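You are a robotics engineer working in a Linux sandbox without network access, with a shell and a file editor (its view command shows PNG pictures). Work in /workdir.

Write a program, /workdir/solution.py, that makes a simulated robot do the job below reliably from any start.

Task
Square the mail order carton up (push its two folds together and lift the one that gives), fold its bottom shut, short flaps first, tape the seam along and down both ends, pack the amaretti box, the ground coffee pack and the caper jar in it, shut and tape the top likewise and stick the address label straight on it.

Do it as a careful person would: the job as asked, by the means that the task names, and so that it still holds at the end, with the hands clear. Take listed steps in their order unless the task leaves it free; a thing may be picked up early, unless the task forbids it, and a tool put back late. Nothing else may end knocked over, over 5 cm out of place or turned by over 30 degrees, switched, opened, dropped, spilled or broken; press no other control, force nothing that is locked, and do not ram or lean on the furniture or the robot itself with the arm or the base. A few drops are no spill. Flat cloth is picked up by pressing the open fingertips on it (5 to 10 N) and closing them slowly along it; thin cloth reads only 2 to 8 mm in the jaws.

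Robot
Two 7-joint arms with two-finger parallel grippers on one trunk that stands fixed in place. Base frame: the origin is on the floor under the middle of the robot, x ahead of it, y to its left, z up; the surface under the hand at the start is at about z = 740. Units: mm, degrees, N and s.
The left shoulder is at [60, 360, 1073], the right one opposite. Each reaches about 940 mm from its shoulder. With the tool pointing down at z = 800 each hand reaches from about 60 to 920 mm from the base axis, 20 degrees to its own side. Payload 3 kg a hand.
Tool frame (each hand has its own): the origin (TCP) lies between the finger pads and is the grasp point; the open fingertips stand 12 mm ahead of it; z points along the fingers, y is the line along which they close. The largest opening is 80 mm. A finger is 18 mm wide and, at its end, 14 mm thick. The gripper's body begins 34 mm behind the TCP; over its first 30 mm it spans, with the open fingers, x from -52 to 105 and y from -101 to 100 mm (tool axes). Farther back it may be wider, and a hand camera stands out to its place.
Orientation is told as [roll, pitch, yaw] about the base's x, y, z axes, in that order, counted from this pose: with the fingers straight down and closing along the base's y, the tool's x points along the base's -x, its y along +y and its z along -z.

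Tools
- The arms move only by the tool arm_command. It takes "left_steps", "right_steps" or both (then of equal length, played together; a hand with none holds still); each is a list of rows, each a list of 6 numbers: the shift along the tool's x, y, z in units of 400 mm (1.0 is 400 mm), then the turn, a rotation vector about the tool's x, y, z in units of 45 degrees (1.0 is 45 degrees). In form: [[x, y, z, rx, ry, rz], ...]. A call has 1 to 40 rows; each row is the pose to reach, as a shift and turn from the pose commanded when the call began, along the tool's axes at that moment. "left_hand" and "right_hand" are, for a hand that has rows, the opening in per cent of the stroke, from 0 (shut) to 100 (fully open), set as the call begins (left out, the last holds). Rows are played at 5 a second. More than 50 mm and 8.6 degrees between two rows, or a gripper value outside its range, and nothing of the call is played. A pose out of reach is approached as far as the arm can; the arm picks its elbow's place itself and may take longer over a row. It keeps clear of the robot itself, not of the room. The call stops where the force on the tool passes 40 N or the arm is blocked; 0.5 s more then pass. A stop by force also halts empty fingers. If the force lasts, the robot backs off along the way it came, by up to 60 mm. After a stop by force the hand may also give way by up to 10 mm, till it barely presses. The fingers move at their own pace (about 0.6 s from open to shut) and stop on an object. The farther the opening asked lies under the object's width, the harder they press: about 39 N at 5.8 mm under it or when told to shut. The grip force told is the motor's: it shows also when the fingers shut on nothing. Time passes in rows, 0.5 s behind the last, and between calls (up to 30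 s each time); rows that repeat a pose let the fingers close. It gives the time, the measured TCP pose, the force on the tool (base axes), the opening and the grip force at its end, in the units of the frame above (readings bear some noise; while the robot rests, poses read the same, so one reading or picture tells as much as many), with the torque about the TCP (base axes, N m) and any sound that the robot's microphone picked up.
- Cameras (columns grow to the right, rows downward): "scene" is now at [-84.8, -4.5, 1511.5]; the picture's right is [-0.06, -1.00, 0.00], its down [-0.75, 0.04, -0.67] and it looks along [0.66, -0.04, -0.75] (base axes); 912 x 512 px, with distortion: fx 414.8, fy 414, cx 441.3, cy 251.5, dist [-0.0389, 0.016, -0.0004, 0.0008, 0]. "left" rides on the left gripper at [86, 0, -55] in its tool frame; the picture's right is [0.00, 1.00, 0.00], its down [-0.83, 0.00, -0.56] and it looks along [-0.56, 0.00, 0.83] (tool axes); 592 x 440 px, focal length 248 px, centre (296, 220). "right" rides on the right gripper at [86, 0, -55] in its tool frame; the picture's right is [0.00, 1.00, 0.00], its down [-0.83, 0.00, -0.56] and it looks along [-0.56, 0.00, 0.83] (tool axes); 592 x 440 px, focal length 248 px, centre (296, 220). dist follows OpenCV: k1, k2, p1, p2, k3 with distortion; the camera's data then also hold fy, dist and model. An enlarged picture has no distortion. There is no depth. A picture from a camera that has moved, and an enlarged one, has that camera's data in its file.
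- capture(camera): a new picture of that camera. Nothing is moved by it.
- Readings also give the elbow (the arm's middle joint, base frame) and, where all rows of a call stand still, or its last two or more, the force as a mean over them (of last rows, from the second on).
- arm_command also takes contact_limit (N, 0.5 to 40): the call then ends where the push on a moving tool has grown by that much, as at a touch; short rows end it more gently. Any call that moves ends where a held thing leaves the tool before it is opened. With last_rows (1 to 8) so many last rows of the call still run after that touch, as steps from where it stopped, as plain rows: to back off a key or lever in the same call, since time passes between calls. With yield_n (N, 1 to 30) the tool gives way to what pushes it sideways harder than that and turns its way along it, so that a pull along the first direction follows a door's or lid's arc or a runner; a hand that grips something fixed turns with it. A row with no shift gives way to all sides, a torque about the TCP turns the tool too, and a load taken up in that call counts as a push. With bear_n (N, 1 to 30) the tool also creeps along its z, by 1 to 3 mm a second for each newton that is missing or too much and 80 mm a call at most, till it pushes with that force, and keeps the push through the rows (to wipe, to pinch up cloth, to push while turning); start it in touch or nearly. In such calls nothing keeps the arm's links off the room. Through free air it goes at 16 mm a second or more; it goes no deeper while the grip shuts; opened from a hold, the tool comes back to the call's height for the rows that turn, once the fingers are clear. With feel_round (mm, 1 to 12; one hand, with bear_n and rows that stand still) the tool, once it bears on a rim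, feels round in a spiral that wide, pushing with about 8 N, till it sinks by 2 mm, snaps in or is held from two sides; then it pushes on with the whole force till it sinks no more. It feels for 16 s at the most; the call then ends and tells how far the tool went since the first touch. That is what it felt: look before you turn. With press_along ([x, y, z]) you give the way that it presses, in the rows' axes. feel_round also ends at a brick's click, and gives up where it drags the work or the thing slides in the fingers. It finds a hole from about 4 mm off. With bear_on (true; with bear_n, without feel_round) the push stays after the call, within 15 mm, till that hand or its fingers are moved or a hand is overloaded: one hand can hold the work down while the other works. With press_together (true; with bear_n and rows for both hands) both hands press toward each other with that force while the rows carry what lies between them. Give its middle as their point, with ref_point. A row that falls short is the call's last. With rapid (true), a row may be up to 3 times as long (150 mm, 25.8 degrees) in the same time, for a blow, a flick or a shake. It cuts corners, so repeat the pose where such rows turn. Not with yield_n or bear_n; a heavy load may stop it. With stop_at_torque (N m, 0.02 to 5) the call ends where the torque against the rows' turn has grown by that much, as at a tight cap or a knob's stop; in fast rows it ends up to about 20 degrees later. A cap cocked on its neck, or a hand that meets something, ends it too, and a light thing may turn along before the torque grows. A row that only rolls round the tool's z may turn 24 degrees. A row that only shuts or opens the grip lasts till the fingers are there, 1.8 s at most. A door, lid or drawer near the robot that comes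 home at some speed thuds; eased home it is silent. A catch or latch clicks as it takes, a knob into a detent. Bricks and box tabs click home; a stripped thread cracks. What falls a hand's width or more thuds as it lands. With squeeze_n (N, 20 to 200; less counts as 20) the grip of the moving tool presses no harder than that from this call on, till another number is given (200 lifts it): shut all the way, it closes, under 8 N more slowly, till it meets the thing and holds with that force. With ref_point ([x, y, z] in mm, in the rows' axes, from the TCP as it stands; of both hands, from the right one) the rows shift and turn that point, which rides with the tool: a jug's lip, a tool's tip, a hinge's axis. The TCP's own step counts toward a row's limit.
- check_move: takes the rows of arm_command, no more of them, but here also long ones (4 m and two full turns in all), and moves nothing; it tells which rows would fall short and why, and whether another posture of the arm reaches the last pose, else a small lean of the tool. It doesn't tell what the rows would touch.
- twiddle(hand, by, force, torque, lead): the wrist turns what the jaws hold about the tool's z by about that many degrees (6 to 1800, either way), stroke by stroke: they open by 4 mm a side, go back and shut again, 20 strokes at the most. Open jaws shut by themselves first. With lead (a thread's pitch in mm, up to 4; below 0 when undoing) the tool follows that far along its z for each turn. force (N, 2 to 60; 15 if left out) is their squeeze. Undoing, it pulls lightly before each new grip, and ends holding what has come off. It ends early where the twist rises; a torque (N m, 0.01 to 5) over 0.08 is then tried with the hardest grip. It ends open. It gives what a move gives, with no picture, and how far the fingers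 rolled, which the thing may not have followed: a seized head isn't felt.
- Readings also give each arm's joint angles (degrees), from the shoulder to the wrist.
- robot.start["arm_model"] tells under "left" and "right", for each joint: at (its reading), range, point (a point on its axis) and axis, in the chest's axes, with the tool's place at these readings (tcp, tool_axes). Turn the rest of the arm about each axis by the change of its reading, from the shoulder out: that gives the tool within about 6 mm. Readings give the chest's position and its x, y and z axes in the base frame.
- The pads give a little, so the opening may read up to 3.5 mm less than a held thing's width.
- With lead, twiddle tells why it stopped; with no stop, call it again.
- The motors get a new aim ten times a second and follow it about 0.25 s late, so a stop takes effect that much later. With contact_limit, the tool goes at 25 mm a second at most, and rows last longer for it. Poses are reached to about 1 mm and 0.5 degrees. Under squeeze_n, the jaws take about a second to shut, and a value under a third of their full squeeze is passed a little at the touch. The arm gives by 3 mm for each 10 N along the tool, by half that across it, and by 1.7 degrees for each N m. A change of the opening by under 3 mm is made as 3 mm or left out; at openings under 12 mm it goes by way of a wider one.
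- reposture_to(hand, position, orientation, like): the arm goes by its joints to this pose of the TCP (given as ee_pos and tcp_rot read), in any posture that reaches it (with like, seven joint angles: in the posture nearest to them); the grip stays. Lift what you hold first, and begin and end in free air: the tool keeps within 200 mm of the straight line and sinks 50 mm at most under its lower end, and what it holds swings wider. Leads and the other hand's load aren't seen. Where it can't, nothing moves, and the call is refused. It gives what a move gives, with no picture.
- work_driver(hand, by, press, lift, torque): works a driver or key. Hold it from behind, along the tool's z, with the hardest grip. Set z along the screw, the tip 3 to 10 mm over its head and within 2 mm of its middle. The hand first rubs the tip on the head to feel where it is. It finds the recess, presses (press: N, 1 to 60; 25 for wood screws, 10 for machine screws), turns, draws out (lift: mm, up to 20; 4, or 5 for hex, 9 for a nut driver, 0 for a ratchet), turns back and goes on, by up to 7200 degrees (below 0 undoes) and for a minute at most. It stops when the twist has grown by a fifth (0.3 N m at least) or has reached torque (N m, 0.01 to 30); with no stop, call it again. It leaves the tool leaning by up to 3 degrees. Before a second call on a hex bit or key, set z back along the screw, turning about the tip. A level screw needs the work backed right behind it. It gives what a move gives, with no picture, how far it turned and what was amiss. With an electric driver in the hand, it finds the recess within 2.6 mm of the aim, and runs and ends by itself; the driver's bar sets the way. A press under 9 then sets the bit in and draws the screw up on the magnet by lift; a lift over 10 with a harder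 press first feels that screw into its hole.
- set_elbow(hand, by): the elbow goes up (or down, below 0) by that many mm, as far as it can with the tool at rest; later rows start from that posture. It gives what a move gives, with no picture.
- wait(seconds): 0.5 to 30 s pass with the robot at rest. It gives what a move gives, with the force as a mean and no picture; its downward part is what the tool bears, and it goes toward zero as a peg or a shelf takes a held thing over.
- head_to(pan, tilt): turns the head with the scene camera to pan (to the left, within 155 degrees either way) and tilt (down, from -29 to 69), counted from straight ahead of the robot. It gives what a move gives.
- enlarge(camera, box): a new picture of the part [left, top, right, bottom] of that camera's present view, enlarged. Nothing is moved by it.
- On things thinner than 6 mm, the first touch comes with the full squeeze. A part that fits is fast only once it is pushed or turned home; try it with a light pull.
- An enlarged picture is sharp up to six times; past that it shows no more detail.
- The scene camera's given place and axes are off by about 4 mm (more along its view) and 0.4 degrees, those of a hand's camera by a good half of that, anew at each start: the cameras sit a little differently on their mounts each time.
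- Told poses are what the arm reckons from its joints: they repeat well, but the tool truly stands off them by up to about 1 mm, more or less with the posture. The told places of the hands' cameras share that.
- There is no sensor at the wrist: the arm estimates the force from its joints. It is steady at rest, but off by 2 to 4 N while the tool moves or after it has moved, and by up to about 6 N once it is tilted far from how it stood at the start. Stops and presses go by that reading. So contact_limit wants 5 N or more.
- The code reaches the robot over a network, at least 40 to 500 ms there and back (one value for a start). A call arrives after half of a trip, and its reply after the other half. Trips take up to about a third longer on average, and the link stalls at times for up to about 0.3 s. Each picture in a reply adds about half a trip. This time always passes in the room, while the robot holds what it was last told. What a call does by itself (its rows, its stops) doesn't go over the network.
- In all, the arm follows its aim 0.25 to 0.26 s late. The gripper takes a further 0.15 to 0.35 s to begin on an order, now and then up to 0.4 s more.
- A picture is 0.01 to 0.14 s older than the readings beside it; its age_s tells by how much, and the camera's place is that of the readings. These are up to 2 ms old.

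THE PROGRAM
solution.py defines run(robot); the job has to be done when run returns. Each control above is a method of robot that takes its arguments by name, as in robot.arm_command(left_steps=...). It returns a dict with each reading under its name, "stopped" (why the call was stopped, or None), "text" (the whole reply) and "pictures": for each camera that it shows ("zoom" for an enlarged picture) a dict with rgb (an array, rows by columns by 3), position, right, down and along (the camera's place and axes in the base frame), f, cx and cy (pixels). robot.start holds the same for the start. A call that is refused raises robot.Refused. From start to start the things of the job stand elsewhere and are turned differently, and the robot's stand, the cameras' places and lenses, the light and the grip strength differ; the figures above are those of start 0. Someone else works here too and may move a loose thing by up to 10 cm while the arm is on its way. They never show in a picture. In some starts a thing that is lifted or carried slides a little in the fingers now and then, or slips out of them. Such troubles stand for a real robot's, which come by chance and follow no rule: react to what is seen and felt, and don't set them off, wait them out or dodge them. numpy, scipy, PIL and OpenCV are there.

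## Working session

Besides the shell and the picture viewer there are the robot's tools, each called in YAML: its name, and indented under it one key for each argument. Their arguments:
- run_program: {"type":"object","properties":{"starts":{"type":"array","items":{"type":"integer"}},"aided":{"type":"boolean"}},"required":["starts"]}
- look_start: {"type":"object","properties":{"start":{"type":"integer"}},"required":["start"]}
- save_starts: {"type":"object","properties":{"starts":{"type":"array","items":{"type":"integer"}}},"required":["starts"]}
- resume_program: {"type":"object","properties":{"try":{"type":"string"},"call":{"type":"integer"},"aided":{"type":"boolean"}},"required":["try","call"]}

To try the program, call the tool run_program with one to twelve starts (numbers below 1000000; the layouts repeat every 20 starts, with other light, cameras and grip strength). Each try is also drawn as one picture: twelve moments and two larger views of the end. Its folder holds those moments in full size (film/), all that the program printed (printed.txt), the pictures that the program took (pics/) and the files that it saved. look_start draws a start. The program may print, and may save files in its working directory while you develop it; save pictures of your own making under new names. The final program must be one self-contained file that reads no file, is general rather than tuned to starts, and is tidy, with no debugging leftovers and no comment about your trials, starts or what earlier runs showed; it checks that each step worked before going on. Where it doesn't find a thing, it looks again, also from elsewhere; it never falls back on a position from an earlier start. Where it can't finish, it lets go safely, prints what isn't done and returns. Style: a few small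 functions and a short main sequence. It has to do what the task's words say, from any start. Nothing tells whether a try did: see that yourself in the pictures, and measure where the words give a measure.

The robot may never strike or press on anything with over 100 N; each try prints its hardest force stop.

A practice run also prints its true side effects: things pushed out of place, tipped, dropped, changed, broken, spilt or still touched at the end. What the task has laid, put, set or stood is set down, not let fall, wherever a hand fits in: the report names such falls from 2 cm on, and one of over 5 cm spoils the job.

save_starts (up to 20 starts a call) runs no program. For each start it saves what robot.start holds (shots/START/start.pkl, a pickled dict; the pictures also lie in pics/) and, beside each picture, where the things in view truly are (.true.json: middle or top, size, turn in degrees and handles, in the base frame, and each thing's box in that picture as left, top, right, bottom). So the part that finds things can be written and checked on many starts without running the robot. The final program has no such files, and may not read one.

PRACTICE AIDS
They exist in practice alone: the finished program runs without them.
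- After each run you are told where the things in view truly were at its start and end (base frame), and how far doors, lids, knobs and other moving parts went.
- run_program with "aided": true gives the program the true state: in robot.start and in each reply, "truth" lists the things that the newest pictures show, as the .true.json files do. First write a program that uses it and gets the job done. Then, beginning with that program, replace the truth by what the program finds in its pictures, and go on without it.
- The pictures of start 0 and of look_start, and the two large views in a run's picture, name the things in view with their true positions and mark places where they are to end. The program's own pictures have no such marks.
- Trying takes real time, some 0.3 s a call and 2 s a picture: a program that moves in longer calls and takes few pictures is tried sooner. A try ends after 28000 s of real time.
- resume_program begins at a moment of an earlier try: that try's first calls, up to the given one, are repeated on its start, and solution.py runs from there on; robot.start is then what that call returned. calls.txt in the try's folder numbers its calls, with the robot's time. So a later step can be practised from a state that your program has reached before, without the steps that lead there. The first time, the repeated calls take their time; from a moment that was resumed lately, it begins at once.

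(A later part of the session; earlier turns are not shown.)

```bash
cd /workdir && ls && cat mk.sh && cat dev.py && cat extra.py
```

```text
__pycache__
chk.py
cls.py
cstat.py
dev.py
extra.py
geo.py
kin.py
last.sh
lay.py
lays.py
lib0.py
main.py
mk.sh
mont.py
pics
runs
shots
solution.py
src
start0
t1.py
tab.py
tplan.py
tv1.py
v
#!/bin/bash
# mk.sh [until] [from_run after_step]: builds solution.py with the dev overlay
cd /workdir; cat src/[a-f]_*.py > main.py; cat main.py dev.py > solution.py
echo "UNTIL='${1:-}'" >> solution.py
if [ -n "$2" ]; then C=$(grep -- "-- done $3 at" runs/$2/log.txt | awk '{print $NF}'); echo "FROM=('$2','$3'); CALL0=$C" >> solution.py; echo "resume $2 call $C"; else echo "FROM=None; CALL0=0" >> solution.py; fi
[ -f extra.py ] && cat extra.py >> solution.py
python3 -m py_compile solution.py


# ================================================================ development overlay
import json as _json, pickle as _pickle, time as _time, traceback as _tb
np.set_printoptions(precision=1, suppress=True, linewidth=200)
_log = open('log.txt', 'w')
def _p(*a): print(*a, file=_log, flush=True)
class _Spy:
    def __init__(s, c):
        s.c = c; s.start = c.start; s.n = 0; s.T = {}; s.pics = {}; s.Refused = c.Refused; s.note(c.start); s.n = CALL0; s.last = c.start
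    def note(s, r):
        s.n += 1
        if r.get('pictures'):
            s.now = {t['name'].replace('mail order carton ', ''): t for t in r.get('truth') or []}
            s.T.update(s.now); s.pics[s.n] = s.now
        return r
    def __getattr__(s, name):
        def call(**kw):
            r = s.note(getattr(s.c, name)(**kw))
            if name in ('arm_command', 'wait'):
                s.last = r
                hs = [h for h in SIDE if h + '_steps' in kw] or list(SIDE)
                fr = [f for f in _tb.extract_stack()[:-1] if f.name not in ('play', 'move', 'shift', 'both', 'grip', 'force', 'roll', 'push', '_play')][-1]
                _p('[%d] %s:%d t=%.0f' % (s.n, fr.name, fr.lineno, r['clock']), ' | '.join('%s p%s r%s F%s T%s o%.1f' % (h[0], np.array(r[h + '_ee_pos']), np.array(r[h + '_tcp_rot']).round().astype(int), np.array(r[h + '_ft_force']), (100 * np.array(r[h + '_ft_torque'])).round().astype(int), r[h + '_opening']) for h in hs), r['text'].split('clock:')[0].strip()[:200])
            elif name in ('capture', 'enlarge'): _p('[%d] picture %s' % (s.n, kw['camera']), s.carton(s.now))
            return r
        return call
    def carton(s, T):
        o = ['%s=%d' % (''.join(w[0] for w in n.split()), t['now']) for n, t in sorted(T.items()) if 'now' in t]
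        if 'left wall' in T and 'right wall' in T:
            a, b = (np.array(T[k]['centre']) for k in ('left wall', 'right wall')); d = a - b
            o.append('C%s yaw %.1f' % ((a + b) / 2, wrap(np.degrees(np.arctan2(d[1], d[0])), 180, 45)))
        elif 'inside' in T: o.append('I%s %s' % (T['inside']['top'], T['inside']['yaw']))
        return ' '.join(o)
_fit = Picture.fit
_search = search
def search(finder, what, robot, hand, near, up):
    found = _search(finder, what, robot, hand, near, up)
    t = robot.controls.now.get({'label': 'address label', 'tape gun': 'red tape gun', 'flat carton': 'mail order carton'}.get(what, what))
    p = found[0] if isinstance(found, tuple) else found
    e = ''
    if t:
        q = Place(*t['centre'][:2], t['yaw']).moved(75 * (what == 'flat carton')); e = 'err %.1f %.1f %.1f' % (p.x - q.x, p.y - q.y, wrap(p.yaw - q.yaw, 90))
    _p('   saw %s (%.1f %.1f %.1f)' % (what, p.x, p.y, p.yaw), found[1] if isinstance(found, tuple) else '', e, 'match %.2f' % Picture.last_match)
    return found
def _fit2(s, *a, **k):
    r = _fit(s, *a, **k); Picture.last_match = r[2]; return r
Picture.fit = _fit2
def run(controls):
    spy = _Spy(controls); robot = Robot(spy); t0 = _time.time(); names = [s.__name__ for s in STEPS]; name = 'survey'
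    try:
        if FROM:
            d = _pickle.load(open('/workdir/runs/%s/after_%s.pkl' % (FROM[0], FROM[1]), 'rb'))
            P = lambda v: Place(*v) if isinstance(v, tuple) else {k: P(x) for k, x in v.items()} if isinstance(v, dict) else v
            bench = Bench(**{k: P(v) for k, v in d.items()})
        else: bench = survey(robot)
        for step in STEPS[names.index(FROM[1]) + 1 if FROM else 0:]:
            name = step.__name__; _p('==', name)
            DO(step, robot, bench)
            U = lambda v: (v.x, v.y, v.yaw) if isinstance(v, Place) else {k: U(x) for k, x in v.items()} if isinstance(v, dict) else v
            _pickle.dump({k: U(v) for k, v in vars(bench).items()}, open('after_%s.pkl' % name, 'wb'))
            _p('-- done', name, 'at call', spy.n)
            if name == UNTIL: break
        print('reached', name, 'call', spy.n)
    except Exception as e:
        _p(_tb.format_exc()); print('FAILED in', name, 'call', spy.n, repr(e)[:200])
        try: robot.picture('scene')
        except Exception: pass
    _json.dump(spy.pics, open('truth.json', 'w'))
    print('clock', spy.last['clock'], 'real %.0f s' % (_time.time() - t0))
def DO(step, robot, bench): step(robot, bench)
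def open_carton(robot, bench):
    frame = bench.carton.moved(yaw=-90)
    robot.both(lambda h: from_side(frame, h, 0, 204, 300, 10), (), grip=60)
    robot.both(lambda h: from_side(frame, h, 0, 204, 40, 10), (), step=30)
    for ul, ll, ur, lr in [(3.7,10,3.7,10),(2.5,10,3.7,10),(2.5,10,6,10),(2.5,10,8,10),(2.5,10,9.5,10),(3.7,10,8,10),(5,10,8,10),(1.8,4,8,10),(2.5,10,4,-4),(1.8,4,4,0)]:
        def P(h, out, lift):
            return from_side(frame, h, 0, out, ul, ll) if h == LEFT else from_side(frame, h, 0, out, ur + lift, lr)
        robot.both(P, (200, 0), step=3); robot.both(P, (193, 0), step=2); o = ''
        for out, lift in ((192.5, 10), (192, 22), (191, 22), (190, 22)):
            robot.both(P, (out, lift), step=3); f = (robot.force(LEFT) - robot.read(RIGHT, 'ft_force'))[1] / 2
            if out <= 191:
                robot.controls.capture(camera='scene'); T = robot.controls.now
                o += ' F%.1f th%.1f tip%s' % (f, T['left wall']['now'] if 'left wall' in T else -1, T.get('mail order carton', {}).get('tilt'))
                if T.get('left wall', {}).get('now', 0) > 5: break
        print((ul, ll, ur, lr), o)
        robot.both(P, (192.5, 12), (193.5, 0), (200, 0), step=3)
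STEPS = (make_room, open_carton)
```

```bash
cd /workdir && cat src/a_geometry.py src/c_motion.py src/d_plan.py src/f_main.py
```

```text
"""Sets up a mail order carton, packs it, tapes it and labels it. Lengths are in mm, angles in degrees."""
from dataclasses import dataclass

import cv2
import numpy as np
from scipy.spatial.transform import Rotation

X, Y, Z = np.eye(3)
LEFT, RIGHT = "left", "right"
SIDE = {LEFT: 1, RIGHT: -1}
DOWN = np.diag([-1.0, 1.0, -1.0])  # tool axes with the fingers down, closing along y
TABLE = 740
TIP = 12  # from the TCP to the fingertips

# The carton: half its length and width between the creases, its walls' and flaps' height.
LENGTH, WIDTH, WALL, FLAP = 112, 76.5, 112, 75
GOODS = {  # colour, size
    "amaretti box": ("red", (100, 52, 50)),
    "ground coffee pack": ("green", (90, 48, 45)),
    "caper jar": ("gold", (52, 52, 60)),
}


class Trouble(Exception):
    """A step did not go as it should."""


def require(condition, complaint):
    if not condition:
        raise Trouble(complaint)


# ---------------------------------------------------------------- geometry

def sin(angle):
    return np.sin(np.radians(angle))


def cos(angle):
    return np.cos(np.radians(angle))


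def wrap(angle, period=360, around=0):
    return (angle - around + period / 2) % period - period / 2 + around


def turn(axis, angle):
    return Rotation.from_rotvec(np.multiply(axis, angle), degrees=True).as_matrix()


def rotvec(matrix):
    return Rotation.from_matrix(matrix).as_rotvec(degrees=True)


def distance(a, b):
    return np.linalg.norm(np.subtract(a, b), axis=-1)


@dataclass(frozen=True)
class Place:
    """A point of the table and a heading; its own coordinates are along, across (to the left) and up."""
    x: float
    y: float
    yaw: float = 0.0

    @property
    def xy(self):
        return np.array([self.x, self.y])

    @property
    def axes(self):
        c, s = cos(self.yaw), sin(self.yaw)
        return np.array([[c, -s, 0], [s, c, 0], [0, 0, 1]])

    def world(self, points):
        return np.asarray(points) @ self.axes.T + (self.x, self.y, TABLE)

    def local(self, points):
        return (np.asarray(points) - (self.x, self.y, TABLE)) @ self.axes

    def moved(self, along=0, across=0, yaw=0):
        return Place(*self.world((along, across, 0))[:2], self.yaw + yaw)

    def pose(self, along, across, up, yaw=0, roll=0, pitch=0):
        """The tool pose here: fingers down, turned by yaw, then leaned about this place's own axes."""
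        return self.world((along, across, up)), self.axes @ turn(Y, pitch) @ turn(X, roll) @ turn(Z, yaw) @ DOWN


def between(a, b, count):
    return [Place(*values) for values in np.linspace((a.x, a.y, a.yaw), (b.x, b.y, b.yaw), count)]


def offset(pose, shift=(0, 0, 0), tool=(0, 0, 0)):
    """The pose shifted along the base's axes and along its own."""
    return pose[0] + shift + pose[1] @ tool, pose[1]


def block(along, across, up):
    """The points of a lattice; with two values each, the corners of a block."""
    return np.array([(a, b, c) for a in along for b in across for c in up], float)


def disc(radius, up, along=0, across=0):
    return np.array([(along + radius * cos(a), across + radius * sin(a), z) for a in range(0, 360, 15) for z in up])


def patch(along, across):
    """Points spread over a rectangle."""
    return block(*(np.linspace(a, b, int((b - a) / 12) + 2) for a, b in (along, across)), [0])


def gap(points, place, along, across):
    """How far the nearest of the points lies outside a rectangle of that place (below 0: inside)."""
    low, high = np.transpose([along, across])
    out = np.abs(place.local(points)[:, :2] - (low + high) / 2) - (high - low) / 2
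    return (np.linalg.norm(np.maximum(out, 0), axis=1) + np.minimum(out.max(axis=1), 0)).min()


# ---------------------------------------------------------------- shapes, each a list of convex parts

def carton_shape(shear=90, lower=(0, 0), upper=(0, 0), base=FLAP):
    """The upright carton. lower and upper tell how far its (short, long) flaps are folded in."""
    slant = np.array([cos(shear), sin(shear), 0])
    parts = []
    for side in (1, -1):
        short = side * LENGTH * X, (WIDTH - 1) * slant, side * np.cross(slant, Z)
        long = side * WIDTH * slant, (LENGTH - 1) * X, side * Y
        for kind, (middle, half, out) in enumerate((short, long)):
            def sheet(start, reach, half=half, middle=middle, out=out):
                return np.array([middle + start + i * half + j * reach + k * out
                                 for i in (-1, 1) for j in (0, 1) for k in (-1.7, 1.7)])
            sunk = 4 * (kind == 0)
            parts.append(sheet(base * Z, WALL * Z))
            for fold, way, level in ((lower[kind], -1, base + sunk), (upper[kind], 1, base + WALL - sunk)):
                parts.append(sheet(level * Z, FLAP * (way * cos(fold) * Z - sin(fold) * out)))
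    return parts


def lying_shape(shear):
    """The carton on its front wall; the bottom flaps point across, the left fold lies ahead."""
    rest = np.array([0, -FLAP - WALL / 2, WIDTH * sin(shear) + 3.5])
    return [part @ turn(X, 90) + rest for part in carton_shape(shear)]


def good_shape(name):
    length, width, height = GOODS[name][1]
    if name == "caper jar":
        return [disc(19.5, (height - 9, height))]  # its lid
    return [block((-length / 2, length / 2), (-width / 2, width / 2), (0, height))]


GUN_SHAPE = [disc(35, [56], 36.5, 10), block((-153, -22), (-27.5, -7.5), (9, 37))]  # its red hub and handle
LABEL_SHAPE = [block((-57, 57), (-38, 38), [75])]


# ---------------------------------------------------------------- motion

HOME = {LEFT: (np.array([450, 420, 1100]), DOWN), RIGHT: (np.array([450, -560, 1100]), DOWN)}
MID_YAW = {LEFT: -92, RIGHT: 55}  # the middle of each wrist's range


def coordinates(hand, pose):
    """A pose as position, lean and yaw; going straight between these keeps the wrist in its range."""
    position, axes = pose
    hinge = np.cross(-Z, axes[:, 2])
    lean = hinge / max(np.linalg.norm(hinge), 1e-9) * np.degrees(np.arccos(np.clip(-axes[2, 2], -1, 1)))
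    return np.r_[position, lean, wrap(rotvec(turn(lean, -1) @ axes @ DOWN)[2], 360, MID_YAW[hand])]


class Robot:
    """The robot's controls, in terms of tool poses (position, axes) in the base frame."""

    def __init__(self, controls):
        self.controls, self.state = controls, controls.start
        self.aim = {hand: self.pose(hand) for hand in SIDE}

    def read(self, hand, reading):
        return np.array(self.state[f"{hand}_{reading}"], float)

    def pose(self, hand):
        turned = Rotation.from_euler("xyz", self.read(hand, "tcp_rot"), degrees=True).as_matrix()
        return self.read(hand, "ee_pos"), turned @ DOWN

    def force(self, hand):
        self.state = self.controls.wait(seconds=0.5)
        return self.read(hand, "ft_force")

    def picture(self, camera):
        return Picture(self.controls.capture(camera=camera)["pictures"][camera], camera in SIDE)

    def play(self, paths, step=45, grip=None, **options):
        """Takes the hands through their poses together, in rows of that step. Tells if a touch ended it."""
        legs = np.array([[coordinates(hand, pose) for pose in (self.aim[hand], *path)] for hand, path in paths.items()])
        rows = []
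        for start, end in zip(legs.swapaxes(0, 1), legs.swapaxes(0, 1)[1:]):
            swing = distance(start[:, 3:6], end[:, 3:6]) + abs(start[:, 6] - end[:, 6])
            count = max(distance(start[:, :3], end[:, :3]).max() / step, swing.max() / np.clip(step / 2, 3, 8), 0.5)
            rows += list(np.linspace(start, end, int(np.ceil(count)) + 1)[1:])
        if grip is not None:
            options.update({hand + "_hand": min(grip / 0.8, 100) for hand in paths})
        for first in range(0, len(rows), 40):
            for index, hand in enumerate(paths):
                position, axes = self.aim[hand]
                poses = [(row[index, :3], turn(row[index, 3:6], 1) @ turn(Z, row[index, 6]) @ DOWN)
                         for row in rows[first:first + 40]]
                options[hand + "_steps"] = [np.r_[(p - position) @ axes / 400, rotvec(axes.T @ a) / 45].tolist()
                                            for p, a in poses]
                self.aim[hand] = poses[-1]
            self.state = self.controls.arm_command(**options)
            short = max(self.settle(hand) for hand in paths)
            if self.state["stopped"]:
                require("contact_limit" in options, f"the arm was stopped: {self.state['stopped']}")
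                return True
            require(short < 15 or "bear_n" in options, "a pose is out of reach")
        return False

    def settle(self, hand):
        """Takes the reached pose for the aim where the arm fell short of it, and tells by how much."""
        position, axes = self.pose(hand)
        shift, swing = distance(position, self.aim[hand][0]), np.linalg.norm(rotvec(axes.T @ self.aim[hand][1]))
        force, torque = (np.linalg.norm(self.read(hand, "ft_" + load)) for load in ("force", "torque"))
        if self.state["stopped"] or shift > 2.5 + 0.35 * force or swing > 2 + 2 * torque:
            self.aim[hand] = position, axes
            return shift + swing
        return 0

    def move(self, hand, *poses, **options):
        return self.play({hand: poses}, **options)

    def shift(self, hand, by, **options):
        return self.move(hand, offset(self.aim[hand], by), **options)

    def both(self, pose_of, *waypoints, **options):
        return self.play({hand: [pose_of(hand, *point) for point in waypoints] for hand in SIDE}, **options)

    def grip(self, opening, *hands, **options):
        """Sets the opening and tells the narrowest one reached."""
        self.play({hand: [self.aim[hand]] * 8 for hand in hands}, grip=opening, **options)
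        return min(self.read(hand, "opening") for hand in hands)

    def rest(self, *hands):
        """Lifts the hands and takes them aside."""
        lifted = {hand: offset(self.aim[hand], max(0, 1060 - self.aim[hand][0][2]) * Z) for hand in hands}
        self.play({hand: [lifted[hand], HOME[hand]] for hand in hands})


def from_side(place, hand, along, out, up, lean):
    """The pose with the fingertips that far out on the hand's own side, spread lengthwise, leaning in from there."""
    side = SIDE[hand]
    return offset(place.pose(along, side * out, up, yaw=-90 * side, roll=-lean * side), tool=-TIP * Z)


# ---------------------------------------------------------------- where things are, and where to work

LEFT_SHOULDER = np.array([60, 360])
LEFT_REACH = 775
CARRY = 230  # the TCP's height over the table with goods in the hand


@dataclass
class Bench:
    """What is known of the table and the things on it."""
    front: float
    left: float
    leaflet: np.ndarray
    carton: Place
    gun: Place
    label: Place
    goods: dict
    spot: Place = None  # where the carton is closed

    def feeder_points(self):
        return self.label.world(np.r_[patch((-42, 85), (-60, 60)), patch((-57, -42), (-38, 38))])

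    def gun_points(self):
        parts = disc(54, [0], 36, 10), patch((-153, -22), (-28, -6)), patch((90, 153), (-62, -15))
        return self.gun.world(np.concatenate(parts))

    def low_points(self, without):
        """The feeder and the other goods."""
        others = [good_points(name, place) for name, place in self.goods.items() if name != without]
        return np.concatenate([self.feeder_points(), *others])


def good_points(name, place):
    length, width, _ = GOODS[name][1]
    if name == "caper jar":
        return place.world(disc(width / 2, [0]))
    return place.world(patch((-length / 2, length / 2), (-width / 2, width / 2)))


def spare_reach(place, along, across):
    return LEFT_REACH - distance(place.world((along, across, 0))[:2], LEFT_SHOULDER)


def search(finder, what, robot, hand, near, up):
    """Finds a thing with a hand's camera: from over where it should be, then from round about."""
    for along, across in ((0, 0), (-90, 0), (0, 110), (0, -110), (60, 0)):
        view = near.moved(along, across)
        if hand == RIGHT or spare_reach(view, 0, 0) > -10:
            robot.move(hand, view.pose(0, 0, up))
            if (found := finder(robot.picture(hand))) is not None:
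                return found
    raise Trouble(f"the {what} is not to be seen")


def within(place, radius):
    return lambda other: distance(other.xy, place.xy) < radius


def sight_flat_carton(robot, near):
    def finder(picture):
        return find_flat_carton(picture, within(near, 200))
    return search(finder, "flat carton", robot, RIGHT, Place(near.x + 20, near.y), 370)


def survey(robot):
    """Looks the table over with the head's camera, whose aim is checked by a hand's."""
    for pan, tilt in ((-10, 48), (-20, 42), (5, 42)):
        robot.rest(LEFT, RIGHT)
        robot.controls.head_to(pan=pan, tilt=tilt)
        picture = robot.picture("scene")
        front, left, _ = find_table(picture)

        def on_table(place):
            return front < place.x < front + 620 and -1000 < place.y < left

        rough = find_flat_carton(picture, on_table)
        if rough is None:
            continue
        carton = sight_flat_carton(robot, rough)
        rays = [place.world(8 * Z) - picture.origin for place in (rough, carton)]
        error = np.cross(*rays) / np.prod(np.linalg.norm(rays, axis=1))
        picture.axes = picture.axes @ Rotation.from_rotvec(error).as_matrix().T
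        goods = {name: find_good(picture, name, lambda place: on_table(place) and place.y > carton.y) for name in GOODS}
        gun = find_gun(picture, lambda place: on_table(place) and place.y < carton.y)
        label = find_label(picture, on_table)
        if None not in (gun, label, *goods.values()):
            return Bench(*find_table(picture), carton, gun, label, goods)
    raise Trouble("not all the things of the job are to be seen")


def choose_spot(bench):
    """A place for the carton with room round it, that both arms and the tape gun can work."""
    feeder, gun = bench.feeder_points(), bench.gun_points()

    def merit(spot):
        room = min(spare_reach(spot, 53, 15), spare_reach(spot, 0, -43),
                   distance(spot.xy, (330, -155)) - 205,  # the right elbow's room when taping the near end
                   spot.x - bench.front - 90,
                   gap(bench.leaflet, spot, (-165, 165), (-120, 120)),
                   gap(feeder, spot, (-115, 115), (-215, 215)), gap(feeder, spot, (0, 190), (-40, 40)),
                   gap(gun, spot, (-100, 100), (-190, 190)))
        return min(room, 12) - 0.04 * spot.y

    return max((Place(x, y) for x in range(480, 660, 5) for y in range(-260, -40, 5)), key=merit)


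def opening_zones(start, flat):
    """The rectangles that the flat carton slides through, and that the hands need at its folds."""
    slide = [(place, (-188, 188), (-134, 134)) for place in between(start, flat, 5)[1:]]
    hands = [(flat, sorted((side * 185, side * out)), (-half, half))
             for side in (1, -1) for out, half in ((245, 103), (322, 15))]
    return slide + hands


def choose_flat_place(bench):
    """Where the flat carton has room to be opened and stood up."""
    start = bench.carton
    fixed = np.concatenate([bench.feeder_points(), bench.gun_points(), bench.leaflet])

    def merit(flat):
        room = min(spare_reach(flat, 205, 0), spare_reach(flat, 0, 0) + 60, flat.x - bench.front - 85, flat.x - 520)
        if room > -30:
            room = min(room, *(gap(fixed, *zone) for zone in opening_zones(start, flat)))
        return min(room, 15) - 0.01 * distance(flat.xy, (570, -215)) - 0.1 * abs(flat.yaw - 90)

    places = (Place(x, y, yaw) for x in range(500, 680, 15) for y in range(-330, -60, 15) for yaw in range(60, 111, 10))
    best = max(places, key=merit)
    return start if merit(start) > merit(best) - 3 else best


def grasp_room(bench, name, grasp, boxed):
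    """The room for the left hand at this grasp; boxed: with the open carton at its spot."""
    half = GOODS[name][1][1] / 2 + 33
    room = gap(bench.low_points(name), grasp, (-9, 9), (-half, half))
    if boxed:
        carton = bench.spot.world(patch((-118, 118), (-143, 143)))
        room = min(room, gap(carton, grasp, (-20, 20), (-101, 101)), gap(carton, grasp, (-110, 54), (-16, 16)))
    return room


def choose_grasp(bench, name, boxed):
    """The best place for the left hand over one of the goods, and the room it has."""
    place = bench.goods[name]
    if name == "caper jar":
        grasps = [Place(place.x, place.y, yaw) for yaw in range(-180, 31, 15)]
    else:
        shifts = [0] if boxed else range(-36, 37, 6)
        yaws = [yaw for yaw in place.yaw + np.array([-360, -180, 0]) if -200 < yaw < 45]
        grasps = [Place(*place.moved(shift).xy, yaw) for shift in shifts for yaw in yaws]
    best = max(grasps, key=lambda grasp: min(grasp_room(bench, name, grasp, boxed), 15)
               - 0.15 * distance(grasp.xy, place.xy) - 0.01 * abs(grasp.yaw + 45))
    return best, grasp_room(bench, name, best, boxed)


def choose_parking(bench, name, zones):
    """A free place for one of the goods, out of these zones."""
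    others = bench.low_points(name)

    def merit(place):
        own = good_points(name, place)
        room = min(spare_reach(place, 0, 0) - 40, place.x - bench.front - 75, bench.left - place.y - 75,
                   grasp_room(bench, name, place, True), gap(others, place, (-70, 70), (-70, 70)),
                   gap(bench.leaflet, place, (-130, 130), (-130, 130)), *(gap(own, *zone) for zone in zones))
        return min(room, 25) - 0.02 * distance(place.xy, bench.goods[name].xy)

    return max((Place(x, y, yaw) for x in range(400, 800, 30) for y in range(40, 420, 30) for yaw in (0, -90)), key=merit)


def run(controls):
    robot = Robot(controls)
    bench = survey(robot)
    for step in STEPS:
        step(robot, bench)
```

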